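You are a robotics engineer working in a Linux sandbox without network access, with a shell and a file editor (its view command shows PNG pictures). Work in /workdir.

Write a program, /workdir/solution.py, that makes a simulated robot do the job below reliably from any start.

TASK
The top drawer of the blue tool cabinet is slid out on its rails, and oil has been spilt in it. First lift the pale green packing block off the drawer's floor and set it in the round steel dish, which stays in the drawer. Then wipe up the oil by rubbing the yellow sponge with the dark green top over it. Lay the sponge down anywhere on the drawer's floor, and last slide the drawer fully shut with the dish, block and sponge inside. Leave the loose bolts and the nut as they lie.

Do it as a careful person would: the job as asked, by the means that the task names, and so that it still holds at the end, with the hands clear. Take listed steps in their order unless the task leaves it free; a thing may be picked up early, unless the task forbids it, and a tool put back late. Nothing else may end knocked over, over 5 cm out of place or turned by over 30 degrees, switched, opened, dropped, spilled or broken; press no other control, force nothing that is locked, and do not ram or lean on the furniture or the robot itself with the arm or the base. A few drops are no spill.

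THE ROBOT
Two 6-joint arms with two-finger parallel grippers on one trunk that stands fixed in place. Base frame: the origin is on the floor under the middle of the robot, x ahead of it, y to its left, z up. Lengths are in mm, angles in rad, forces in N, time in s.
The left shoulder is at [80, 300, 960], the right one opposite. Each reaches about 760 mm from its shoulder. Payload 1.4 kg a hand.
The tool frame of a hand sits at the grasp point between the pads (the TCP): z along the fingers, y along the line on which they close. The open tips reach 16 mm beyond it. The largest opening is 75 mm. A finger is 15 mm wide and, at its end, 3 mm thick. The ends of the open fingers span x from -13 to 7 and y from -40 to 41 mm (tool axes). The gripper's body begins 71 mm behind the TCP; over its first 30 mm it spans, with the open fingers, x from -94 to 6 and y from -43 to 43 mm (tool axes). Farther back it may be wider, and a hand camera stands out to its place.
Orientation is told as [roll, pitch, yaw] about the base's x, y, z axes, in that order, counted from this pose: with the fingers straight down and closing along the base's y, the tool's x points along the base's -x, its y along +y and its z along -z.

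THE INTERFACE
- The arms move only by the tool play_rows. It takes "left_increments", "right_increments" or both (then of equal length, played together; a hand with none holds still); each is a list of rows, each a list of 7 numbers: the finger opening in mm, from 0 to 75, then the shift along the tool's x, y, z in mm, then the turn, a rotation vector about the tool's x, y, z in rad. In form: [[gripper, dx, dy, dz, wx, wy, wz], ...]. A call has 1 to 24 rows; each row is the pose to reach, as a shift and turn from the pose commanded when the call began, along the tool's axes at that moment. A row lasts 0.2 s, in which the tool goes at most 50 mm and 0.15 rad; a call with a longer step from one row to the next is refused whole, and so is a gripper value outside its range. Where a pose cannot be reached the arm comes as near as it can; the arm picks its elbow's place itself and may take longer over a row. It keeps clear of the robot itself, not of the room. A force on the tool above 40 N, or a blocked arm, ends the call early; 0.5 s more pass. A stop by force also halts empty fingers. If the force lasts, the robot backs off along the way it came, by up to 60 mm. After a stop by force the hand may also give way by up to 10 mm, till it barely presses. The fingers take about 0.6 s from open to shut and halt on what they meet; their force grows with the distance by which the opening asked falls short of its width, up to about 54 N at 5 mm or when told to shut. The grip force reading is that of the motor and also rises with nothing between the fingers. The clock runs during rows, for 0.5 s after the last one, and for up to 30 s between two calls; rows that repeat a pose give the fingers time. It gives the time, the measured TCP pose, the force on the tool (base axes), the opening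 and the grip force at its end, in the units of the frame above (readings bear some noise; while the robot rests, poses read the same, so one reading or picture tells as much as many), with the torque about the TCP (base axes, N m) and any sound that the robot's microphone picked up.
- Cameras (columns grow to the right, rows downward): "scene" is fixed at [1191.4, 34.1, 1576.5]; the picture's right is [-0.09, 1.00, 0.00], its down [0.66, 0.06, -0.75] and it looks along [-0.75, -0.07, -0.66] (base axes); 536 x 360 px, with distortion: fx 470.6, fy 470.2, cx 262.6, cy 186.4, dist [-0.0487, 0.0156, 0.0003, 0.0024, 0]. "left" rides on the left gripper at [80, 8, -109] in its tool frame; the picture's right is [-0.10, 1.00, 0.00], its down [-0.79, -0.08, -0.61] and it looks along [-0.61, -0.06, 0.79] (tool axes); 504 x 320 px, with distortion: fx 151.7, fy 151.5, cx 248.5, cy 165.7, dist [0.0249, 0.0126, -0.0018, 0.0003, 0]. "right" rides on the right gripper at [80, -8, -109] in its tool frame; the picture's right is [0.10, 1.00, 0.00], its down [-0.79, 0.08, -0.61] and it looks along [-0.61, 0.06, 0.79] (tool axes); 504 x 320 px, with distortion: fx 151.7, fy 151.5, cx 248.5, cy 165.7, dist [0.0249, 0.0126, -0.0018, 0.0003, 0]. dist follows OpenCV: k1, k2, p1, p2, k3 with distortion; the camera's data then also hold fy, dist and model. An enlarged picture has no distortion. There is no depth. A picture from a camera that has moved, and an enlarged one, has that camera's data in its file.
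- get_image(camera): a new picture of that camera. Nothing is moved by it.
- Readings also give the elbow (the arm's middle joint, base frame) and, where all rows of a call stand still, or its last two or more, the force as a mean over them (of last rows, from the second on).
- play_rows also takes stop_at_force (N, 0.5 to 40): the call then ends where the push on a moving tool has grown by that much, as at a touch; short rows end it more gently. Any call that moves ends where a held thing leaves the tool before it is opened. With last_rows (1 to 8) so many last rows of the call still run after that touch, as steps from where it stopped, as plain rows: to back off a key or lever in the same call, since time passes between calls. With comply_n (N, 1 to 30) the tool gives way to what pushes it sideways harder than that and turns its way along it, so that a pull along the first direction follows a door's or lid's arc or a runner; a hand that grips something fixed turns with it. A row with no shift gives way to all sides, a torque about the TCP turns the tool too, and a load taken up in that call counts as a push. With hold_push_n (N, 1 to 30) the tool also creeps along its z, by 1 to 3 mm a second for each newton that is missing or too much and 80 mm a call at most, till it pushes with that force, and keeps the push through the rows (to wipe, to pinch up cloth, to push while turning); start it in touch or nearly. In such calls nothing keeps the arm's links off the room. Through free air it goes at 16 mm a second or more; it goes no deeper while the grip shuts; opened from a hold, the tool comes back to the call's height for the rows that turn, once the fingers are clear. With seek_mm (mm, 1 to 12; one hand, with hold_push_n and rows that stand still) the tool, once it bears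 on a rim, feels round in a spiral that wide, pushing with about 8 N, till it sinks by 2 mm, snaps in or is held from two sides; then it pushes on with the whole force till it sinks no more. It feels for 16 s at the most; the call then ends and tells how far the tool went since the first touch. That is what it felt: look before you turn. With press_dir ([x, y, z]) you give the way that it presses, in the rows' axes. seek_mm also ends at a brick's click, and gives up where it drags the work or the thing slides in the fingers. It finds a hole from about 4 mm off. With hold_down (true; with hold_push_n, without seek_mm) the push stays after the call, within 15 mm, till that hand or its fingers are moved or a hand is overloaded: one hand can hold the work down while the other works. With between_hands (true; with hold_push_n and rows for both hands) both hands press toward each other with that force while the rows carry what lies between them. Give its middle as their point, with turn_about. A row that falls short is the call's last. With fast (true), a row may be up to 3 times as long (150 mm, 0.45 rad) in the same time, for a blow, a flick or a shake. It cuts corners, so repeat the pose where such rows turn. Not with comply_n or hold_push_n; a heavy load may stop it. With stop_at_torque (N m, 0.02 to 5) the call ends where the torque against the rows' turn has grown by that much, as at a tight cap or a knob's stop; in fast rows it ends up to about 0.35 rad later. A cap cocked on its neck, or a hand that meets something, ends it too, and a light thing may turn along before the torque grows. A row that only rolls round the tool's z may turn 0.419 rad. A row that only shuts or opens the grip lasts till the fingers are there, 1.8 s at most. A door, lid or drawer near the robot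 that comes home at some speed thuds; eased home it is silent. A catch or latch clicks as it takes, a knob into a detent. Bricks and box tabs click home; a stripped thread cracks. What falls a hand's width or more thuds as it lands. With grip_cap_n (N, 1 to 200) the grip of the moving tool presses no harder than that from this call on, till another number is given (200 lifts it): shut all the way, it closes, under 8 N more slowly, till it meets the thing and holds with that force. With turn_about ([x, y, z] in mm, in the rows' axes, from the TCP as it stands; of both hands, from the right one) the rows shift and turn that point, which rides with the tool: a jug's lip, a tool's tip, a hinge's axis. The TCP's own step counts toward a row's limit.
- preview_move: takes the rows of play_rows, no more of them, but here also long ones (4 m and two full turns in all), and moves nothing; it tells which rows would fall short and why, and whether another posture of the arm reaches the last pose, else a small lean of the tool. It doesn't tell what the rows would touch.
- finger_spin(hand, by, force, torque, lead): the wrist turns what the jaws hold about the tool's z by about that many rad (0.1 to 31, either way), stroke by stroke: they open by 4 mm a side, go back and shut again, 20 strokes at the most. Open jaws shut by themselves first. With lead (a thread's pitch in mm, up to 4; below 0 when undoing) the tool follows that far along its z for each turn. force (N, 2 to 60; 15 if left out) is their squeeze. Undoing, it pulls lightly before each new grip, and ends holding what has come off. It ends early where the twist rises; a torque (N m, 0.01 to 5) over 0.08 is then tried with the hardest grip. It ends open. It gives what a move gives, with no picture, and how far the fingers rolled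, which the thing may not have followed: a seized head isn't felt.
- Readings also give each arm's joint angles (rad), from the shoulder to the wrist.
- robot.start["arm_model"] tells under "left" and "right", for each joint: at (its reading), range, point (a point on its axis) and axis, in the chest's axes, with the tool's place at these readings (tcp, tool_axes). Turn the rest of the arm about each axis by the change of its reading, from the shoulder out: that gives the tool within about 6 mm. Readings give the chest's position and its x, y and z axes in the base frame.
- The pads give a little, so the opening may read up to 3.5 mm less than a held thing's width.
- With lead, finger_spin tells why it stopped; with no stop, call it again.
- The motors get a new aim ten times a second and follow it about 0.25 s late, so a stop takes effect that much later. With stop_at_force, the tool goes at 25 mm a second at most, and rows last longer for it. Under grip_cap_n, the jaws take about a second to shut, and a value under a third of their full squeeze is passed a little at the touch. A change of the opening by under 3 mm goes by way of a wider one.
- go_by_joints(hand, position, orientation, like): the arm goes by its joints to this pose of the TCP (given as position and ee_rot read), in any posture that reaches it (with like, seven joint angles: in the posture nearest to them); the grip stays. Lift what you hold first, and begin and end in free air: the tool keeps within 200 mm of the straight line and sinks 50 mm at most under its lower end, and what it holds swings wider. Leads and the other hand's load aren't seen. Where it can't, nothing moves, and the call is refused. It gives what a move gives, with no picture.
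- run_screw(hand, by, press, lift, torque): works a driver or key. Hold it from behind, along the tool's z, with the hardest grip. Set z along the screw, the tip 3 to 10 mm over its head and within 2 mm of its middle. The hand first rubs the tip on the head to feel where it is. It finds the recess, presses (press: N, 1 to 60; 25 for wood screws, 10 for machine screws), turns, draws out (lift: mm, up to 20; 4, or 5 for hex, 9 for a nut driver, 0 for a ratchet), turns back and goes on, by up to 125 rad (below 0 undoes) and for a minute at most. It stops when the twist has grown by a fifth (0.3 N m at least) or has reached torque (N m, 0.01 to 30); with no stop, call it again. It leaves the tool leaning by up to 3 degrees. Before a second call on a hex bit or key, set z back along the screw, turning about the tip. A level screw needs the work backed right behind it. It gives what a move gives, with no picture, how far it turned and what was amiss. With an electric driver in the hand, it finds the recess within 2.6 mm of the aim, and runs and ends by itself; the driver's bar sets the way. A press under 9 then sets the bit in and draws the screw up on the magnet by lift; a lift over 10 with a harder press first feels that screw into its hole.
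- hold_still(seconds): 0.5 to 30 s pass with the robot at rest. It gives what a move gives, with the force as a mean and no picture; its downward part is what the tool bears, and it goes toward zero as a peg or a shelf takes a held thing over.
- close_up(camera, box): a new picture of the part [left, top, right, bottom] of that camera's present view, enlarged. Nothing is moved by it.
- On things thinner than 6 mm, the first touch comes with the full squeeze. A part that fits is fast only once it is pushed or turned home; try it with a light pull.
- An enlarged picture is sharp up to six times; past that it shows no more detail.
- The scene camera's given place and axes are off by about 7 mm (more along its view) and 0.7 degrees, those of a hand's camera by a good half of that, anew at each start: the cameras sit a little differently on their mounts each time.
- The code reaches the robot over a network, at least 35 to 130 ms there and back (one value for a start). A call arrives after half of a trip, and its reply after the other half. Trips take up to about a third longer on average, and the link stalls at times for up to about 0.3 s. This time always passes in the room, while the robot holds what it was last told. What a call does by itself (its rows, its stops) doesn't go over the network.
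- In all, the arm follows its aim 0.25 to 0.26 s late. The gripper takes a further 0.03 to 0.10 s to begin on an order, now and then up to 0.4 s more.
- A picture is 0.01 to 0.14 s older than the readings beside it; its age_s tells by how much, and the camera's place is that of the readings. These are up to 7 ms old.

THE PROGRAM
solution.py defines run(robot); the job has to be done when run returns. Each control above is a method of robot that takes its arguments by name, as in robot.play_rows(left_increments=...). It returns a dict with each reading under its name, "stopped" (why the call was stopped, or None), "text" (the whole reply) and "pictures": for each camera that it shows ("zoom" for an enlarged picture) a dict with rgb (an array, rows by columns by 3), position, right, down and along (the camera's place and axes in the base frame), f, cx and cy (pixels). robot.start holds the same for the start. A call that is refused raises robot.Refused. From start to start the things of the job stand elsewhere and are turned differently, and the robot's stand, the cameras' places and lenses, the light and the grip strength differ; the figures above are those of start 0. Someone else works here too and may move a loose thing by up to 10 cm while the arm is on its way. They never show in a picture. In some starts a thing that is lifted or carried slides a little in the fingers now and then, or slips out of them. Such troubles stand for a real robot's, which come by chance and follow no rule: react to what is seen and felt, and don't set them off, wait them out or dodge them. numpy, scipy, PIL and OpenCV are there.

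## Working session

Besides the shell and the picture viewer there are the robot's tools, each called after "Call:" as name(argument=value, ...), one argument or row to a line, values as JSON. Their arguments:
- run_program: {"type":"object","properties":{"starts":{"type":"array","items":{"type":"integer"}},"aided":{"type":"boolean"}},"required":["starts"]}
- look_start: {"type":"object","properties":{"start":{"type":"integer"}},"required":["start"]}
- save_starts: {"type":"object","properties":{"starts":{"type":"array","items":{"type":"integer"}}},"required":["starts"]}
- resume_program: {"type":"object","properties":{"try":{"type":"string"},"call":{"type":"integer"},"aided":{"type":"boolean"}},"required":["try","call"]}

Start 0 reads:
t: 0.0
left_position: [308.6, 300.2, 885.6]
left_ee_rot: [-0.005, -0.012, 0.0]
left_force: [-0.5, 0.0, 1.0]
left_moment: [0.01, 0.0, -0.01]
left_width: 75.0
left_finger_force: 0.1
left_joint angles: [-0.003, 0.136, 0.0, 2.061, 0.932, 1.566, -0.003]
left_elbow: [116.3, 300.0, 1221.9]
right_position: [303.7, -299.8, 884.7]
right_ee_rot: [-0.004, 0.009, 0.012]
right_force: [-0.2, 1.1, 0.6]
right_moment: [0.01, 0.02, -0.02]
right_width: 75.0
right_finger_force: 0.1
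right_joint angles: [0.005, 0.14, 0.0, 2.065, 0.946, 1.574, -0.007]
right_elbow: [116.9, -300.1, 1221.1]
chest position: [0.1, 0.1, 960.0]
chest axes: [[1.0, 0.0, 0.0], [0.0, 1.0, 0.0], [0.0, 0.0, 1.0]]
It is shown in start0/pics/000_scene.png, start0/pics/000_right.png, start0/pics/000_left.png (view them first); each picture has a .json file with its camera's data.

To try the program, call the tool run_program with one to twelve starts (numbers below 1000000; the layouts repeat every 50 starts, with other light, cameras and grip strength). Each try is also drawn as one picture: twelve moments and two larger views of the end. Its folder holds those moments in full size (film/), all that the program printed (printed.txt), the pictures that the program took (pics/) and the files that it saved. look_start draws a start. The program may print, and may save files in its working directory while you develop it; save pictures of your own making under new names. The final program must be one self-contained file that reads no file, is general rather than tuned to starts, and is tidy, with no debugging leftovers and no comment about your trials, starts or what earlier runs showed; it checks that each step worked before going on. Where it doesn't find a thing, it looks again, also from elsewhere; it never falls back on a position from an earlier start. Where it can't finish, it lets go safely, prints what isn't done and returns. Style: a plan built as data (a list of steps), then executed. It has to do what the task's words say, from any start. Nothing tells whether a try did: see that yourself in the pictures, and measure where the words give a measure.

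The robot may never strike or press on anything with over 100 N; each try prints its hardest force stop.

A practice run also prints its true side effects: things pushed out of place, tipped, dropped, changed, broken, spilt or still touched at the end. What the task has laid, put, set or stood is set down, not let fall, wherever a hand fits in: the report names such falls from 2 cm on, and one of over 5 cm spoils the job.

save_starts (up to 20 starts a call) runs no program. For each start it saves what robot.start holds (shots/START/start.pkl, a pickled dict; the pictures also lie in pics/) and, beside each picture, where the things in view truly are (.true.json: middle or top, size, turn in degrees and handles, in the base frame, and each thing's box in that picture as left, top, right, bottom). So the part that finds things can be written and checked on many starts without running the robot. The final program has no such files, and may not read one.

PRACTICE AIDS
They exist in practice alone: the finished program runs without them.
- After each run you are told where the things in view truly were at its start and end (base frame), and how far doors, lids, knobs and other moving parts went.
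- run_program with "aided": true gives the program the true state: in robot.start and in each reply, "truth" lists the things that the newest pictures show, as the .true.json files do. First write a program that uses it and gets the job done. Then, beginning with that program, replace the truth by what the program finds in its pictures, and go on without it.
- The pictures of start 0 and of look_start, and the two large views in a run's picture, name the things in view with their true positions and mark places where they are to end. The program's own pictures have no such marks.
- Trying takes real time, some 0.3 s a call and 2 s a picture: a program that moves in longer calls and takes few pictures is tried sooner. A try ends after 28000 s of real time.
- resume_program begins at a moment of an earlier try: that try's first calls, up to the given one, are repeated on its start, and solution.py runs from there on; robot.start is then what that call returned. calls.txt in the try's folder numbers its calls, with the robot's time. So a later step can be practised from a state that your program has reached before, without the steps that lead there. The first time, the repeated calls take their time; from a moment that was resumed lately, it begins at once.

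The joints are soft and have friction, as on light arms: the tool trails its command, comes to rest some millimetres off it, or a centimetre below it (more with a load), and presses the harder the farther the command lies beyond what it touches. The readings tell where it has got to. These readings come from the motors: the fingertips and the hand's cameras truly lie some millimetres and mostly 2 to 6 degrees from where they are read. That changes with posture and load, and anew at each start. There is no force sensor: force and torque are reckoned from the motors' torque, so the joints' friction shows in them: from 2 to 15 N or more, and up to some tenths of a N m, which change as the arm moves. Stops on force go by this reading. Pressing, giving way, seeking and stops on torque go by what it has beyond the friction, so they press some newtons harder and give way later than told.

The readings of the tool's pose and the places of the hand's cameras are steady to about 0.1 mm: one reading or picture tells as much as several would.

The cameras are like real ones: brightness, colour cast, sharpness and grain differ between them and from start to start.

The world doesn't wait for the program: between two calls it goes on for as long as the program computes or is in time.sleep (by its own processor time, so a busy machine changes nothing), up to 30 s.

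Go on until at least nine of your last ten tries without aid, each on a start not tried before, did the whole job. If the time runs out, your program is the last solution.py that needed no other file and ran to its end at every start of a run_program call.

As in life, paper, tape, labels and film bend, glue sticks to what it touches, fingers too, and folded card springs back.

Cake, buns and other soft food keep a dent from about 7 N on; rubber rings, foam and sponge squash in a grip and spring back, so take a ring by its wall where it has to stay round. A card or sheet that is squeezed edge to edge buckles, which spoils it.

```bash
cd /workdir; ls -laR . | head -50; cat start0/pics/*.json; nproc; free -g; python3 -c "import cv2, scipy, numpy; print(cv2.__version__, scipy.__version__, numpy.__version__)"
```

```text
.:
total 16
drwxr-xr-x  4 agent agent 4096 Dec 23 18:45 .
drwxr-xr-x 22 root  root  4096 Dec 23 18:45 ..
drwxr-xr-x  2 agent agent 4096 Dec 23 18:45 pics
drwxr-xr-x  3 agent agent 4096 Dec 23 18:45 start0

./pics:
total 8
drwxr-xr-x 2 agent agent 4096 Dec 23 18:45 .
drwxr-xr-x 4 agent agent 4096 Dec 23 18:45 ..

./start0:
total 12
drwxr-xr-x 3 agent agent 4096 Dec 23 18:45 .
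drwxr-xr-x 4 agent agent 4096 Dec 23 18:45 ..
drwxr-xr-x 2 agent agent 4096 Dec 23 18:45 pics

./start0/pics:
total 680
drwxr-xr-x 2 agent agent   4096 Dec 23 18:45 .
drwxr-xr-x 3 agent agent   4096 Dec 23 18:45 ..
-rw-r--r-- 1 agent agent    274 Jan  1  1970 000_left.json
-rw-r--r-- 1 agent agent 235478 Jan  1  1970 000_left.png
-rw-r--r-- 1 agent agent    273 Jan  1  1970 000_right.json
-rw-r--r-- 1 agent agent 174617 Jan  1  1970 000_right.png
-rw-r--r-- 1 agent agent    273 Jan  1  1970 000_scene.json
-rw-r--r-- 1 agent agent 261136 Jan  1  1970 000_scene.png
{"position": [226.6, 308.6, 993.3], "right": [0.0979, 0.9952, -0.0042], "down": [0.7791, -0.074, 0.6226], "along": [0.6194, -0.0642, -0.7825], "f": 151.7, "cx": 248.5, "cy": 165.7, "fy": 151.5, "dist": [0.0249, 0.0126, -0.0018, 0.0003, 0], "model": "radial", "age_s": 0.032}{"position": [225.0, -309.0, 994.2], "right": [-0.1089, 0.994, -0.0038], "down": [0.7913, 0.089, 0.6049], "along": [0.6016, 0.0628, -0.7962], "f": 151.7, "cx": 248.5, "cy": 165.7, "fy": 151.5, "dist": [0.0249, 0.0126, -0.0018, 0.0003, 0], "model": "radial", "age_s": 0.036}{"position": [1191.4, 34.1, 1576.5], "right": [-0.0892, 0.996, 0.0], "down": [0.6601, 0.0591, -0.7488], "along": [-0.7458, -0.0668, -0.6628], "f": 470.6, "cx": 262.6, "cy": 186.4, "fy": 470.2, "dist": [-0.0487, 0.0156, 0.0003, 0.0024, 0], "model": "radial", "age_s": 0.057}2
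               total        used        free      shared  buff/cache   available
Mem:               3           0           3           0           0           3
Swap:              0           0           0
4.12.0 1.16.1 2.3.5
```

View /workdir/start0/pics/000_scene.png

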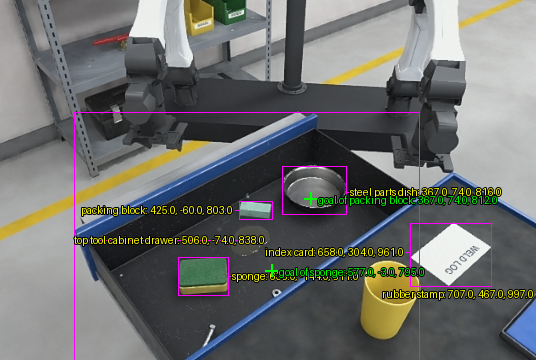

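View /workdir/start0/pics/000_right.png

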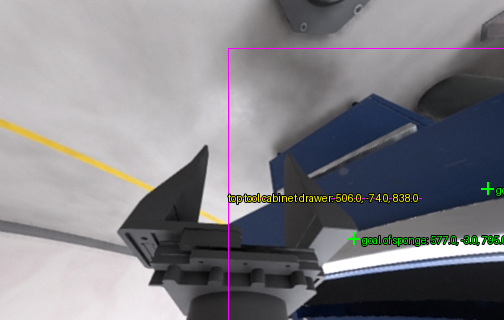

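View /workdir/start0/pics/000_left.png

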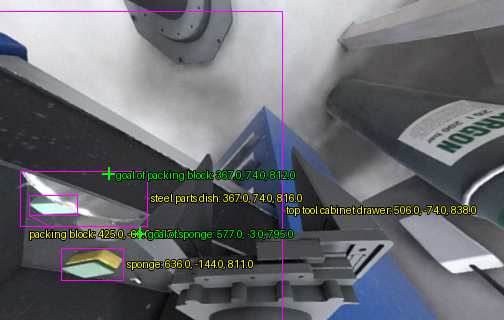

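Call:
save_starts(
  starts=[0,1,2,3,4,5,6,7,8,9,10,11,12,13,14,15,16,17,18,19],
)

```text
shots/0: start.pkl, pics/000_scene.true.json, pics/000_right.true.json, pics/000_left.true.json
shots/1: start.pkl, pics/000_scene.true.json, pics/000_right.true.json, pics/000_left.true.json
shots/2: start.pkl, pics/000_scene.true.json, pics/000_right.true.json, pics/000_left.true.json
shots/3: start.pkl, pics/000_scene.true.json, pics/000_right.true.json, pics/000_left.true.json
shots/4: start.pkl, pics/000_scene.true.json, pics/000_right.true.json, pics/000_left.true.json
shots/5: start.pkl, pics/000_scene.true.json, pics/000_right.true.json, pics/000_left.true.json
shots/6: start.pkl, pics/000_scene.true.json, pics/000_right.true.json, pics/000_left.true.json
shots/7: start.pkl, pics/000_scene.true.json, pics/000_right.true.json, pics/000_left.true.json
shots/8: start.pkl, pics/000_scene.true.json, pics/000_right.true.json, pics/000_left.true.json
shots/9: start.pkl, pics/000_scene.true.json, pics/000_right.true.json, pics/000_left.true.json
shots/10: start.pkl, pics/000_scene.true.json, pics/000_right.true.json, pics/000_left.true.json
shots/11: start.pkl, pics/000_scene.true.json, pics/000_right.true.json, pics/000_left.true.json
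shots/12: start.pkl, pics/000_scene.true.json, pics/000_right.true.json, pics/000_left.true.json
shots/13: start.pkl, pics/000_scene.true.json, pics/000_right.true.json, pics/000_left.true.json
shots/14: start.pkl, pics/000_scene.true.json, pics/000_right.true.json, pics/000_left.true.json
shots/15: start.pkl, pics/000_scene.true.json, pics/000_right.true.json, pics/000_left.true.json
shots/16: start.pkl, pics/000_scene.true.json, pics/000_right.true.json, pics/000_left.true.json
shots/17: start.pkl, pics/000_scene.true.json, pics/000_right.true.json, pics/000_left.true.json
shots/18: start.pkl, pics/000_scene.true.json, pics/000_right.true.json, pics/000_left.true.json
shots/19: start.pkl, pics/000_scene.true.json, pics/000_right.true.json, pics/000_left.true.json
```

Call:
look_start(
  start=1,
)

```text
t: 0.0
left_position: [388.4, 223.7, 885.7]
left_ee_rot: [0.002, -0.005, 0.0]
left_force: [0.2, 0.3, 0.8]
left_moment: [0.0, -0.04, 0.0]
left_width: 75.0
left_finger_force: 0.1
left_joint angles: [0.204, 0.457, 0.0, 1.635, 1.044, 1.574, 0.204]
left_elbow: [193.9, 272.0, 1197.0]
right_position: [399.0, -299.8, 884.3]
right_ee_rot: [-0.005, -0.007, 0.007]
right_force: [-0.6, 0.2, 0.1]
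right_moment: [-0.02, 0.02, -0.04]
right_width: 75.0
right_finger_force: 0.0
right_joint angles: [0.003, 0.468, 0.0, 1.627, 1.04, 1.576, -0.003]
right_elbow: [198.8, -298.9, 1195.9]
chest position: [-0.1, 0.2, 960.0]
chest axes: [[1.0, 0.0, 0.0], [0.0, 1.0, 0.0], [0.0, 0.0, 1.0]]
pictures: runs/002_start1/pics/000_scene.png, runs/002_start1/pics/000_right.png, runs/002_start1/pics/000_left.png
```

```bash
cd /workdir; ls -R shots/0; cat shots/0/pics/000_scene.true.json; echo; python3 -c "
import pickle
d=pickle.load(open('shots/0/start.pkl','rb'))
for k,v in d.items():
    if k=='pictures':
        for c,p in v.items():
            print(c,{a:(b.shape if hasattr(b,'shape') else b) for a,b in p.items()})
    else: print(k,':',v)
"
```

```text
shots/0:
pics
start.pkl

shots/0/pics:
000_left.json
000_left.png
000_left.true.json
000_right.json
000_right.png
000_right.true.json
000_scene.json
000_scene.png
000_scene.true.json
{"time_s": 0.0, "things": [{"name": "packing block", "centre": [425.0, -60.0, 803.0], "size": [72.0, 40.0, 16.0], "yaw": 86.0, "tilt": 0, "foot_top_z": [795.0, 811.0], "box": [239, 201, 272, 219]}, {"name": "steel parts dish", "centre": [367.0, 74.0, 816.0], "size": [150.0, 146.0, 42.0], "yaw": 47.0, "tilt": 0, "foot_top_z": [795.0, 837.0], "box": [282, 166, 346, 214]}, {"name": "sponge", "centre": [636.0, -144.0, 811.0], "corners": [[657.0, -94.0, 798.0], [598.0, -105.0, 812.0], [614.0, -193.0, 824.0], [673.0, -182.0, 812.0]], "top_z": 826.0, "box": [178, 257, 228, 295]}, {"name": "top tool cabinet drawer inside", "top": [577.0, -3.0, 795.0], "size": [600.0, 402.0], "yaw": -45.0}, {"name": "top tool cabinet drawer", "centre": [506.0, -74.0, 838.0], "handles": [[398.0, -182.0, 912.0]], "moves": "slides", "axis": [-0.71, -0.71, 0.0], "now": 375.0, "shut_open":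 [0.0, 375.0], "box": [74, 112, 419, 374]}, {"name": "index card", "centre": [658.0, 304.0, 961.0], "size": [127.0, 76.0, 2.0], "yaw": -45.0, "tilt": 0, "foot_top_z": [960.0, 962.0], "box": [410, 223, 491, 286]}, {"name": "rubber stamp", "centre": [707.0, 467.0, 997.0], "size": [62.0, 28.0, 75.0], "yaw": -45.0, "tilt": 0, "foot_top_z": [960.0, 1035.0], "handles": [[707.0, 467.0, 1020.0]], "box": [542, 281, 547, 291]}]}
stopped : None
text : t: 0.0
left_position: [308.6, 300.2, 885.6]
left_ee_rot: [-0.005, -0.012, 0.0]
left_force: [-0.5, 0.0, 1.0]
left_moment: [0.01, 0.0, -0.01]
left_width: 75.0
left_finger_force: 0.1
left_joint angles: [-0.003, 0.136, 0.0, 2.061, 0.932, 1.566, -0.003]
left_elbow: [116.3, 300.0, 1221.9]
right_position: [303.7, -299.8, 884.7]
right_ee_rot: [-0.004, 0.009, 0.012]
right_force: [-0.2, 1.1, 0.6]
right_moment: [0.01, 0.02, -0.02]
right_width: 75.0
right_finger_force: 0.1
right_joint angles: [0.005, 0.14, 0.0, 2.065, 0.946, 1.574, -0.007]
right_elbow: [116.9, -300.1, 1221.1]
chest position: [0.1, 0.1, 960.0]
chest axes: [[1.0, 0.0, 0.0], [0.0, 1.0, 0.0], [0.0, 0.0, 1.0]]
t : 0.0
left_position : [308.6, 300.2, 885.6]
left_ee_rot : [-0.005, -0.012, 0.0]
left_force : [-0.5, 0.0, 1.0]
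left_moment : [0.01, 0.0, -0.01]
left_width : 75.0
left_finger_force : 0.1
left_joint angles : [-0.003, 0.136, 0.0, 2.061, 0.932, 1.566, -0.003]
left_elbow : [116.3, 300.0, 1221.9]
right_position : [303.7, -299.8, 884.7]
right_ee_rot : [-0.004, 0.009, 0.012]
right_force : [-0.2, 1.1, 0.6]
right_moment : [0.01, 0.02, -0.02]
right_width : 75.0
right_finger_force : 0.1
right_joint angles : [0.005, 0.14, 0.0, 2.065, 0.946, 1.574, -0.007]
right_elbow : [116.9, -300.1, 1221.1]
chest position : [0.1, 0.1, 960.0]
chest axes : [[1.0, 0.0, 0.0], [0.0, 1.0, 0.0], [0.0, 0.0, 1.0]]
scene {'position': (3,), 'right': (3,), 'down': (3,), 'along': (3,), 'f': 470.6, 'cx': 262.6, 'cy': 186.4, 'fy': 470.2, 'dist': (5,), 'model': 'radial', 'age_s': 0.057, 'rgb': (360, 536, 3)}
right {'position': (3,), 'right': (3,), 'down': (3,), 'along': (3,), 'f': 151.7, 'cx': 248.5, 'cy': 165.7, 'fy': 151.5, 'dist': (5,), 'model': 'radial', 'age_s': 0.036, 'rgb': (320, 504, 3)}
left {'position': (3,), 'right': (3,), 'down': (3,), 'along': (3,), 'f': 151.7, 'cx': 248.5, 'cy': 165.7, 'fy': 151.5, 'dist': (5,), 'model': 'radial', 'age_s': 0.032, 'rgb': (320, 504, 3)}
arm_model : {'left': {'at': [-0.00367, 0.13579, 0.0, 2.06158, 0.93148, 1.56591, -0.00384], 'range': [[-2.58309, 3.01942], [-1.53589, 2.05949], [0.0, 0.0], [0.03491, 3.05433], [-1.53589, 1.53589], [0.03491, 3.10669], [-2.05949, 2.05949]], 'point': [[60.0, 300.0, -40.9], [80.0, 300.0, 0.0], [80.0, 300.0, 0.0], [115.7, 300.2, 261.6], [349.4, 301.0, 166.5], [389.8, 301.2, 93.0], [350.8, 300.9, 57.2]], 'axis': [[0.0, 0.0, -1.0], [-0.0037, 1.0, 0.0], [0.0, 0.0, 0.0], [-0.0037, 1.0, 0.0], [-0.0037, 1.0, 0.0], [0.9999, 0.0037, 0.0128], [-0.0128, 0.0048, 0.9999]], 'slides': [False, False, False, False, False, False, False], 'tcp': [308.5, 300.3, -74.3],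 'tool_axes': [[-0.9999, 0.0003, -0.0128], [0.0003, 1.0, -0.0048], [0.0128, -0.0048, -0.9999]]}, 'right': {'at': [0.00454, 0.13945, 0.0, 2.06542, 0.94527, 1.57481, -0.00698], 'range': [[-2.58309, 3.01942], [-1.53589, 2.05949], [0.0, 0.0], [0.03491, 3.05433], [-1.53589, 1.53589], [0.03491, 3.10669], [-2.05949, 2.05949]], 'point': [[60.0, -300.0, -40.9], [80.0, -299.9, 0.0], [80.0, -299.9, 0.0], [116.7, -299.7, 261.4], [349.6, -298.6, 164.6], [388.5, -298.5, 90.3], [348.7, -298.8, 55.3]], 'axis': [[0.0, 0.0, 1.0], [-0.0046, 1.0, 0.0], [0.0, 0.0, 0.0], [-0.0046, 1.0, 0.0], [-0.0046, 1.0, 0.0], [-1.0, -0.0046, 0.0086], [-0.0086, -0.0041, -1.0]], 'slides': [False, False, False, False, False, False, False], 'tcp': [303.6, -299.9, -75.3], 'tool_axes': [[-0.9999, -0.0116, 0.0087], [-0.0117, 0.9999, -0.004], [-0.0086, -0.0041, -1.0]]}}
```

Call:
save_starts(
  starts=[20,21,22,23,24,25,26,27,28,29,30,31,32,33,34,35,36,37,38,39],
)

```text
shots/20: start.pkl, pics/000_scene.true.json, pics/000_right.true.json, pics/000_left.true.json
shots/21: start.pkl, pics/000_scene.true.json, pics/000_right.true.json, pics/000_left.true.json
shots/22: start.pkl, pics/000_scene.true.json, pics/000_right.true.json, pics/000_left.true.json
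shots/23: start.pkl, pics/000_scene.true.json, pics/000_right.true.json, pics/000_left.true.json
shots/24: start.pkl, pics/000_scene.true.json, pics/000_right.true.json, pics/000_left.true.json
shots/25: start.pkl, pics/000_scene.true.json, pics/000_right.true.json, pics/000_left.true.json
shots/26: start.pkl, pics/000_scene.true.json, pics/000_right.true.json, pics/000_left.true.json
shots/27: start.pkl, pics/000_scene.true.json, pics/000_right.true.json, pics/000_left.true.json
shots/28: start.pkl, pics/000_scene.true.json, pics/000_right.true.json, pics/000_left.true.json
shots/29: start.pkl, pics/000_scene.true.json, pics/000_right.true.json, pics/000_left.true.json
shots/30: start.pkl, pics/000_scene.true.json, pics/000_right.true.json, pics/000_left.true.json
shots/31: start.pkl, pics/000_scene.true.json, pics/000_right.true.json, pics/000_left.true.json
shots/32: start.pkl, pics/000_scene.true.json, pics/000_right.true.json, pics/000_left.true.json
shots/33: start.pkl, pics/000_scene.true.json, pics/000_right.true.json, pics/000_left.true.json
shots/34: start.pkl, pics/000_scene.true.json, pics/000_right.true.json, pics/000_left.true.json
shots/35: start.pkl, pics/000_scene.true.json, pics/000_right.true.json, pics/000_left.true.json
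shots/36: start.pkl, pics/000_scene.true.json, pics/000_right.true.json, pics/000_left.true.json
shots/37: start.pkl, pics/000_scene.true.json, pics/000_right.true.json, pics/000_left.true.json
shots/38: start.pkl, pics/000_scene.true.json, pics/000_right.true.json, pics/000_left.true.json
shots/39: start.pkl, pics/000_scene.true.json, pics/000_right.true.json, pics/000_left.true.json
```

Call:
save_starts(
  starts=[40,41,42,43,44,45,46,47,48,49],
)

```text
shots/40: start.pkl, pics/000_scene.true.json, pics/000_right.true.json, pics/000_left.true.json
shots/41: start.pkl, pics/000_scene.true.json, pics/000_right.true.json, pics/000_left.true.json
shots/42: start.pkl, pics/000_scene.true.json, pics/000_right.true.json, pics/000_left.true.json
shots/43: start.pkl, pics/000_scene.true.json, pics/000_right.true.json, pics/000_left.true.json
shots/44: start.pkl, pics/000_scene.true.json, pics/000_right.true.json, pics/000_left.true.json
shots/45: start.pkl, pics/000_scene.true.json, pics/000_right.true.json, pics/000_left.true.json
shots/46: start.pkl, pics/000_scene.true.json, pics/000_right.true.json, pics/000_left.true.json
shots/47: start.pkl, pics/000_scene.true.json, pics/000_right.true.json, pics/000_left.true.json
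shots/48: start.pkl, pics/000_scene.true.json, pics/000_right.true.json, pics/000_left.true.json
shots/49: start.pkl, pics/000_scene.true.json, pics/000_right.true.json, pics/000_left.true.json
```

```bash
cd /workdir; mkdir -p dev; cat > dev/sheet.py <<'E'
import pickle, numpy as np, cv2, json, sys
def load(s): return pickle.load(open(f'/workdir/shots/{s}/start.pkl','rb'))
for k in range(0,50,9):
    ims=[]
    for s in range(k,k+9):
        if s<50:
            im=load(s)['pictures']['scene']['rgb'][:,:,::-1].copy()
            im=cv2.resize(im,(536,360))
            cv2.putText(im,str(s),(5,20),0,0.7,(0,0,255),2)
        else: im=np.zeros((360,536,3),np.uint8)
        ims.append(im)
    cv2.imwrite(f'/workdir/dev/sheet{k//9}.png',np.vstack([np.hstack(ims[i*3:i*3+3]) for i in range(3)]))
for s in range(50):
    d=load(s)
    t=json.load(open(f'/workdir/shots/{s}/pics/000_scene.true.json'))['things']
    T={x['name']:x for x in t}
    sc=d['pictures']['scene']
    print(s,'cam',sc['position'],sc['rgb'].shape,round(sc['f']),'L',d['left_position'],'R',d['right_position'],'ch',d['chest position'])
    for n,x in T.items():
        if 'drawer' in n or 'block' in n or 'dish' in n or 'sponge' in n:
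            print('    ',{k:v for k,v in x.items() if k not in('box','tilt','moves')})
    print('     other:',[n for n in T if not('drawer' in n or 'block' in n or 'dish' in n or 'sponge' in n)])
E
python3 dev/sheet.py > dev/all.txt; head -c 14000 dev/all.txt
```

```text
0 cam [1191.4   34.1 1576.5] (360, 536, 3) 471 L [308.6, 300.2, 885.6] R [303.7, -299.8, 884.7] ch [0.1, 0.1, 960.0]
     {'name': 'packing block', 'centre': [425.0, -60.0, 803.0], 'size': [72.0, 40.0, 16.0], 'yaw': 86.0, 'foot_top_z': [795.0, 811.0]}
     {'name': 'steel parts dish', 'centre': [367.0, 74.0, 816.0], 'size': [150.0, 146.0, 42.0], 'yaw': 47.0, 'foot_top_z': [795.0, 837.0]}
     {'name': 'sponge', 'centre': [636.0, -144.0, 811.0], 'corners': [[657.0, -94.0, 798.0], [598.0, -105.0, 812.0], [614.0, -193.0, 824.0], [673.0, -182.0, 812.0]], 'top_z': 826.0}
     {'name': 'top tool cabinet drawer inside', 'top': [577.0, -3.0, 795.0], 'size': [600.0, 402.0], 'yaw': -45.0}
     {'name': 'top tool cabinet drawer', 'centre': [506.0, -74.0, 838.0], 'handles': [[398.0, -182.0, 912.0]], 'axis': [-0.71, -0.71, 0.0], 'now': 375.0, 'shut_open': [0.0, 375.0]}
     other: ['index card', 'rubber stamp']
1 cam [ 919.4 -521.3 1581.6] (360, 536, 3) 454 L [388.4, 223.7, 885.7] R [399.0, -299.8, 884.3] ch [-0.1, 0.2, 960.0]
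     {'name': 'packing block', 'centre': [444.0, 24.0, 803.0], 'size': [72.0, 40.0, 16.0], 'yaw': 109.0, 'foot_top_z': [795.0, 811.0]}
     {'name': 'steel parts dish', 'centre': [377.0, 185.0, 816.0], 'size': [150.0, 146.0, 42.0], 'yaw': -98.0, 'foot_top_z': [795.0, 837.0]}
     {'name': 'sponge', 'centre': [606.0, -186.0, 811.0], 'corners': [[643.0, -146.0, 823.0], [585.0, -136.0, 824.0], [564.0, -232.0, 824.0], [628.0, -235.0, 799.0]], 'top_z': 827.0}
     {'name': 'top tool cabinet drawer inside', 'top': [577.0, 68.0, 795.0], 'size': [600.0, 402.0], 'yaw': -45.0}
     {'name': 'top tool cabinet drawer', 'centre': [506.0, -3.0, 838.0], 'handles': [[398.0, -111.0, 912.0]], 'axis': [-0.71, -0.71, 0.0], 'now': 375.0, 'shut_open': [0.0, 375.0]}
     {'name': 'second tool cabinet drawer', 'centre': [771.0, 262.0, 687.0], 'handles': [[663.0, 154.0, 761.0]], 'axis': [-0.71, -0.71, 0.0], 'now': 0.0, 'shut_open': [0.0, 375.0]}
     other: ['bolt', 'nut', 'index card', 'plastic cup']
2 cam [ 976.7 -163.7 1678.5] (360, 536, 3) 471 L [305.9, 302.3, 884.5] R [305.6, -302.6, 884.0] ch [0.0, -0.2, 960.1]
     {'name': 'packing block', 'centre': [513.0, 137.0, 803.0], 'size': [72.0, 40.0, 16.0], 'yaw': -135.0, 'foot_top_z': [795.0, 811.0]}
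     {'name': 'steel parts dish', 'centre': [665.0, 208.0, 816.0], 'size': [150.0, 146.0, 42.0], 'yaw': -174.0, 'foot_top_z': [795.0, 837.0]}
     {'name': 'sponge', 'centre': [352.0, -124.0, 811.0], 'corners': [[398.0, -153.0, 824.0], [396.0, -93.0, 798.0], [306.0, -96.0, 798.0], [308.0, -156.0, 812.0]], 'top_z': 826.0}
     {'name': 'top tool cabinet drawer inside', 'top': [563.0, -11.0, 795.0], 'size': [600.0, 402.0], 'yaw': -135.0}
     {'name': 'top tool cabinet drawer', 'centre': [492.0, 60.0, 838.0], 'handles': [[384.0, 168.0, 912.0]], 'axis': [-0.71, 0.71, 0.0], 'now': 375.0, 'shut_open': [0.0, 375.0]}
     other: ['bolt', 'nut']
3 cam [1191.  -413.9 1448. ] (360, 536, 3) 471 L [306.8, 300.2, 884.8] R [306.8, -300.0, 884.1] ch [-0.1, -0.1, 960.0]
     {'name': 'packing block', 'centre': [437.0, -38.0, 803.0], 'size': [72.0, 40.0, 16.0], 'yaw': 5.0, 'foot_top_z': [795.0, 811.0]}
     {'name': 'steel parts dish', 'centre': [381.0, 98.0, 816.0], 'size': [150.0, 146.0, 42.0], 'yaw': 48.0, 'foot_top_z': [795.0, 837.0]}
     {'name': 'sponge', 'centre': [611.0, -154.0, 811.0], 'corners': [[665.0, -153.0, 798.0], [589.0, -105.0, 811.0], [557.0, -155.0, 798.0], [633.0, -203.0, 798.0]], 'top_z': 826.0}
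     {'name': 'top tool cabinet drawer inside', 'top': [577.0, -3.0, 795.0], 'size': [600.0, 402.0], 'yaw': -45.0}
     {'name': 'top tool cabinet drawer', 'centre': [506.0, -74.0, 838.0], 'handles': [[398.0, -182.0, 912.0]], 'axis': [-0.71, -0.71, 0.0], 'now': 375.0, 'shut_open': [0.0, 375.0]}
     other: ['bolt', 'index card', 'rubber stamp']
4 cam [1017.9 -534.6 1611.2] (360, 536, 3) 471 L [397.4, 297.1, 884.9] R [394.6, -299.5, 884.1] ch [0.0, -0.1, 959.8]
     {'name': 'packing block', 'centre': [501.0, -64.0, 803.0], 'size': [72.0, 40.0, 16.0], 'yaw': 92.0, 'foot_top_z': [795.0, 811.0]}
     {'name': 'steel parts dish', 'centre': [412.0, 79.0, 816.0], 'size': [150.0, 146.0, 42.0], 'yaw': -145.0, 'foot_top_z': [795.0, 837.0]}
     {'name': 'sponge', 'centre': [680.0, -136.0, 811.0], 'corners': [[678.0, -82.0, 824.0], [630.0, -117.0, 798.0], [682.0, -190.0, 798.0], [731.0, -155.0, 798.0]], 'top_z': 826.0}
     {'name': 'top tool cabinet drawer inside', 'top': [648.0, -3.0, 795.0], 'size': [600.0, 402.0], 'yaw': -45.0}
     {'name': 'top tool cabinet drawer', 'centre': [577.0, -74.0, 838.0], 'handles': [[469.0, -182.0, 912.0]], 'axis': [-0.71, -0.71, 0.0], 'now': 375.0, 'shut_open': [0.0, 375.0]}
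     other: ['bolt', 'index card', 'rubber stamp', 'nut']
5 cam [1233.4  -11.  1525.7] (360, 536, 3) 471 L [306.4, 298.7, 884.6] R [306.1, -300.2, 884.1] ch [0.0, -0.1, 960.2]
     {'name': 'packing block', 'centre': [429.0, -52.0, 803.0], 'size': [72.0, 40.0, 16.0], 'yaw': -45.0, 'foot_top_z': [795.0, 811.0]}
     {'name': 'steel parts dish', 'centre': [390.0, 106.0, 816.0], 'size': [150.0, 146.0, 42.0], 'yaw': -54.0, 'foot_top_z': [795.0, 837.0]}
     {'name': 'sponge', 'centre': [652.0, -191.0, 811.0], 'corners': [[669.0, -140.0, 824.0], [611.0, -155.0, 798.0], [635.0, -242.0, 798.0], [692.0, -226.0, 798.0]], 'top_z': 826.0}
     {'name': 'top tool cabinet drawer inside', 'top': [577.0, -3.0, 795.0], 'size': [600.0, 402.0], 'yaw': -45.0}
     {'name': 'top tool cabinet drawer', 'centre': [506.0, -74.0, 838.0], 'handles': [[398.0, -182.0, 912.0]], 'axis': [-0.71, -0.71, 0.0], 'now': 375.0, 'shut_open': [0.0, 375.0]}
     other: ['index card', 'rubber stamp']
6 cam [1276.  -163.8 1444.3] (360, 536, 3) 471 L [305.3, 300.3, 884.8] R [305.9, -300.5, 884.0] ch [0.1, -0.1, 959.9]
     {'name': 'packing block', 'centre': [436.0, -40.0, 803.0], 'size': [72.0, 40.0, 16.0], 'yaw': 86.0, 'foot_top_z': [795.0, 811.0]}
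     {'name': 'steel parts dish', 'centre': [390.0, 120.0, 816.0], 'size': [150.0, 146.0, 42.0], 'yaw': 148.0, 'foot_top_z': [795.0, 837.0]}
     {'name': 'sponge', 'centre': [660.0, -243.0, 811.0], 'corners': [[714.0, -241.0, 798.0], [638.0, -193.0, 798.0], [606.0, -244.0, 798.0], [681.0, -292.0, 811.0]], 'top_z': 826.0}
     {'name': 'top tool cabinet drawer inside', 'top': [577.0, -3.0, 795.0], 'size': [600.0, 402.0], 'yaw': -45.0}
     {'name': 'top tool cabinet drawer', 'centre': [506.0, -74.0, 838.0], 'handles': [[398.0, -182.0, 912.0]], 'axis': [-0.71, -0.71, 0.0], 'now': 375.0, 'shut_open': [0.0, 375.0]}
     other: ['bolt', 'index card', 'rubber stamp']
7 cam [1130.3    4.4 1642.2] (360, 536, 3) 471 L [387.2, 224.4, 886.5] R [396.6, -303.4, 884.1] ch [0.0, 0.0, 959.9]
     {'name': 'packing block', 'centre': [429.0, 18.0, 803.0], 'size': [72.0, 40.0, 16.0], 'yaw': -45.0, 'foot_top_z': [795.0, 811.0]}
     {'name': 'steel parts dish', 'centre': [420.0, 214.0, 816.0], 'size': [150.0, 146.0, 42.0], 'yaw': -139.0, 'foot_top_z': [795.0, 837.0]}
     {'name': 'sponge', 'centre': [619.0, -123.0, 811.0], 'corners': [[634.0, -71.0, 798.0], [566.0, -129.0, 811.0], [605.0, -175.0, 798.0], [673.0, -117.0, 798.0]], 'top_z': 826.0}
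     {'name': 'top tool cabinet drawer inside', 'top': [577.0, 68.0, 795.0], 'size': [600.0, 402.0], 'yaw': -45.0}
     {'name': 'top tool cabinet drawer', 'centre': [506.0, -3.0, 838.0], 'handles': [[398.0, -111.0, 912.0]], 'axis': [-0.71, -0.71, 0.0], 'now': 375.0, 'shut_open': [0.0, 375.0]}
     {'name': 'second tool cabinet drawer', 'centre': [771.0, 262.0, 687.0], 'handles': [[663.0, 154.0, 761.0]], 'axis': [-0.71, -0.71, 0.0], 'now': 0.0, 'shut_open': [0.0, 375.0]}
     other: ['bolt', 'nut', 'index card', 'plastic cup']
8 cam [ 818.  -383.1 1737.5] (360, 536, 3) 417 L [388.0, 222.6, 886.2] R [398.1, -299.2, 884.6] ch [-0.1, 0.1, 960.2]
     {'name': 'packing block', 'centre': [423.0, 1.0, 803.0], 'size': [72.0, 40.0, 16.0], 'yaw': -179.0, 'foot_top_z': [795.0, 811.0]}
     {'name': 'steel parts dish', 'centre': [340.0, 128.0, 816.0], 'size': [150.0, 146.0, 42.0], 'yaw': -144.0, 'foot_top_z': [795.0, 837.0]}
     {'name': 'sponge', 'centre': [641.0, -182.0, 811.0], 'corners': [[667.0, -134.0, 798.0], [588.0, -177.0, 811.0], [616.0, -229.0, 798.0], [695.0, -187.0, 798.0]], 'top_z': 826.0}
     {'name': 'top tool cabinet drawer inside', 'top': [577.0, 68.0, 795.0], 'size': [600.0, 402.0], 'yaw': -45.0}
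     {'name': 'top tool cabinet drawer', 'centre': [506.0, -3.0, 838.0], 'handles': [[398.0, -111.0, 912.0]], 'axis': [-0.71, -0.71, 0.0], 'now': 375.0, 'shut_open': [0.0, 375.0]}
     {'name': 'second tool cabinet drawer', 'centre': [771.0, 262.0, 687.0], 'handles': [[663.0, 154.0, 761.0]], 'axis': [-0.71, -0.71, 0.0], 'now': 0.0, 'shut_open': [0.0, 375.0]}
     other: ['bolt', 'nut', 'index card', 'plastic cup']
9 cam [1213.4   48.4 1550.7] (360, 536, 3) 471 L [386.6, 220.8, 883.1] R [397.7, -301.7, 884.2] ch [-0.1, 0.0, 959.9]
     {'name': 'packing block', 'centre': [440.0, 1.0, 803.0], 'size': [72.0, 40.0, 16.0], 'yaw': 167.0, 'foot_top_z': [795.0, 811.0]}
     {'name': 'steel parts dish', 'centre': [338.0, 133.0, 816.0], 'size': [150.0, 146.0, 42.0], 'yaw': 165.0, 'foot_top_z': [795.0, 837.0]}
     {'name': 'sponge', 'centre': [601.0, -192.0, 811.0], 'corners': [[654.0, -187.0, 824.0], [576.0, -144.0, 823.0], [546.0, -191.0, 805.0], [625.0, -240.0, 798.0]], 'top_z': 827.0}
     {'name': 'top tool cabinet drawer inside', 'top': [577.0, 68.0, 795.0], 'size': [600.0, 402.0], 'yaw': -45.0}
     {'name': 'top tool cabinet drawer', 'centre': [506.0, -3.0, 838.0], 'handles': [[398.0, -111.0, 912.0]], 'axis': [-0.71, -0.71, 0.0], 'now': 375.0, 'shut_open': [0.0, 375.0]}
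     {'name': 'second tool cabinet drawer', 'centre': [771.0, 262.0, 687.0], 'handles': [[663.0, 154.0, 761.0]], 'axis': [-0.71, -0.71, 0.0], 'now': 0.0, 'shut_open': [0.0, 375.0]}
     other: ['bolt', 'nut', 'index card', 'plastic cup']
10 cam [ 849.2 -617.2 1433.4] (360, 536, 3) 471 L [497.1, 301.4, 863.7] R [398.5, -303.2, 884.7] ch [0.2, -0.0, 960.0]
     {'name': 'packing block', 'centre': [459.0, 170.0, 803.0], 'size': [72.0, 40.0, 16.0], 'yaw': -177.0, 'foot_top_z': [795.0, 811.0]}
     {'name': 'steel parts dish', 'centre': [520.0, 315.0, 816.0], 'size': [150.0, 146.0, 42.0], 'yaw': 125.0, 'foot_top_z': [795.0, 837.0]}
     {'name': 'sponge', 'centre': [531.0, -149.0, 811.0], 'corners': [[583.0, -137.0, 798.0], [540.0, -96.0, 812.0], [479.0, -161.0, 824.0], [522.0, -202.0, 798.0]], 'top_z': 826.0}
     {'name': 'top tool cabinet drawer inside', 'top': [606.0, 90.0, 795.0], 'size': [600.0, 402.0], 'yaw': -90.0}
     {'name': 'top tool cabinet drawer', 'centre': [505.0, 90.0, 838.0], 'handles': [[353.0, 90.0, 912.0]], 'axis': [-1.0, 0.0, 0.0], 'now': 375.0, 'shut_open': [0.0, 375.0]}
     other: ['bolt', 'nut', 'index card']
11 cam [1085.  -315.2 1644.8] (360, 536, 3) 444 L [308.3, 302.0, 885.3] R [397.1, -300.7, 884.6] ch [-0.2, -0.0, 959.9]
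     {'name': 'packing block', 'centre': [464.0, -17.0, 803.0], 'size': [72.0, 40.0, 16.0], 'yaw': -45.0, 'foot_top_z': [795.0, 811.0]}
     {'name': 'steel parts dish', 'centre': [434.0, 147.0, 816.0], 'size': [150.0, 146.0, 42.0], 'yaw': 41.0, 'foot_top_z': [795.0, 837.0]}
     {'name': 'sponge', 'centre': [650.0, -179.0, 811.0], 'corners': [[680.0, -134.0, 811.0], [620.0, -134.0, 798.0], [620.0, -224.0, 798.0], [680.0, -224.0, 798.0]], 'top_z': 826.0}
     {'name': 'top tool cabinet drawer inside', 'top': [612.0, 33.0, 795.0], 'size': [600.0, 402.0], 'yaw': -45.0}
     {'name': 'top tool cabinet drawer', 'centre': [541.0, -39.0, 838.0], 'handles': [[433.0, -146.0, 912.0]], 'axis': [-0.71, -0.71, 0.0], 'now': 375.0, 'shut_open': [0.0, 375.0]}
     other: ['bolt', 'index card']
12 cam [ 736.8 -618.1 1982. ] (360, 536, 3) 471 L [499.0, 301.0, 869.9] R [398.5, -297.7, 885.2] ch [-0.0, -0.0, 959.9]
     {'name': 'packing block', 'centre': [461.0, 141.0, 803.0], 'size': [72.0, 40.0, 16.0], 'yaw': 148.0, 'foot_top_z': [795.0, 811.0]}
     {'name': 'steel parts dish', 'centre': [513.0, 303.0, 816.0], 'size': [150.0, 146.0, 42.0], 'yaw': -109.0, 'foot_top_z': [795.0, 837.0]}
     {'name': 'sponge', 'centre': [569.0, -152.0, 811.0], 'corners': [[616.0, -178.0, 798.0], [575.0, -98.0, 798.0], [522.0, -126.0, 798.0], [563.0, -206.0, 824.0]], 'top_z': 826.0}
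     {'name': 'top tool cabinet drawer inside', 'top': [606.0, 90.0, 795.0], 'size': [600.0, 402.0], 'yaw': -90.0}
     {'name': 'top tool cabinet drawer', 'centre': [505.0, 90.0, 838.0], 'handles': [[353.0, 90.0, 912.0]], 'axis': [-1.0, 0.0, 0.0], 'now': 375.0, 'shut_open': [0.0, 375.0]}
     other: ['bolt', 'nut', 'index card']
13 cam [1080.5  -56.3 1683. ] (360, 536, 3) 426 L [387.0, 224.1, 883.9] R [393.7, -299.6, 883.9] ch [-0.1, 0.1, 959.9]
     {'name': 'packing block', 'centre': [420.0, 17.0, 803.0], 'size': [72.0, 40.0, 16.0], 'yaw': -151.0, 'foot_top_z': [795.0, 811.0]}
     {'name': 'steel parts dish', 'centre': [357.0, 156.0, 816.0], 'size': [150.0, 146.0, 42.0], 'yaw': -119.0, 'foot_top_z': [795.0, 837.0]}
     {'name': 'sponge', 'centre': [665.0, -104.0, 811.0], 'corners': [[663.0, -50.0, 811.0], [615.0, -85.0, 798.0], [668.0, -158.0, 798.0], [716.0, -122.0, 798.0]], 'top_z': 826.0}
     {'name': 'top tool cabinet drawer inside', 'top': [577.0, 68.0, 795.0], 'size': [600.0, 402.0], 'yaw': -45.0}
     {'name': 'top tool cabinet drawer', 'centre': [506.0, -3.0, 838.0], 'handles': [[398.0, -111.0, 912.0]], 'axis': [-0.71, -0.71, 0.0], 'now': 375.0, 'shut_open': [0.0, 375.0]}
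     {'name': 'second tool cabinet drawer', 'centre': [771.0, 262.0, 687.0], 'handles': [[663.0, 154.0, 761.0]], 'axis': [-0.71, -0.71, 0.0], 'now': 0.0, 'shut_open': [0.0, 375.0]}
     other: ['bolt', 'nut', 'index card', 'plastic cup']
14 cam [ 768.8  467.9 1719.4] (360, 536, 3) 471 L [308.3, 297.9, 885.3] R [306.3, -297.9, 884.4] ch [-0.1, -0.2, 960.1]
     {'name': 'packing block', 'centre': [435.0, -70.0, 803.0], 'size': [72.0, 40.0, 16.0],
```

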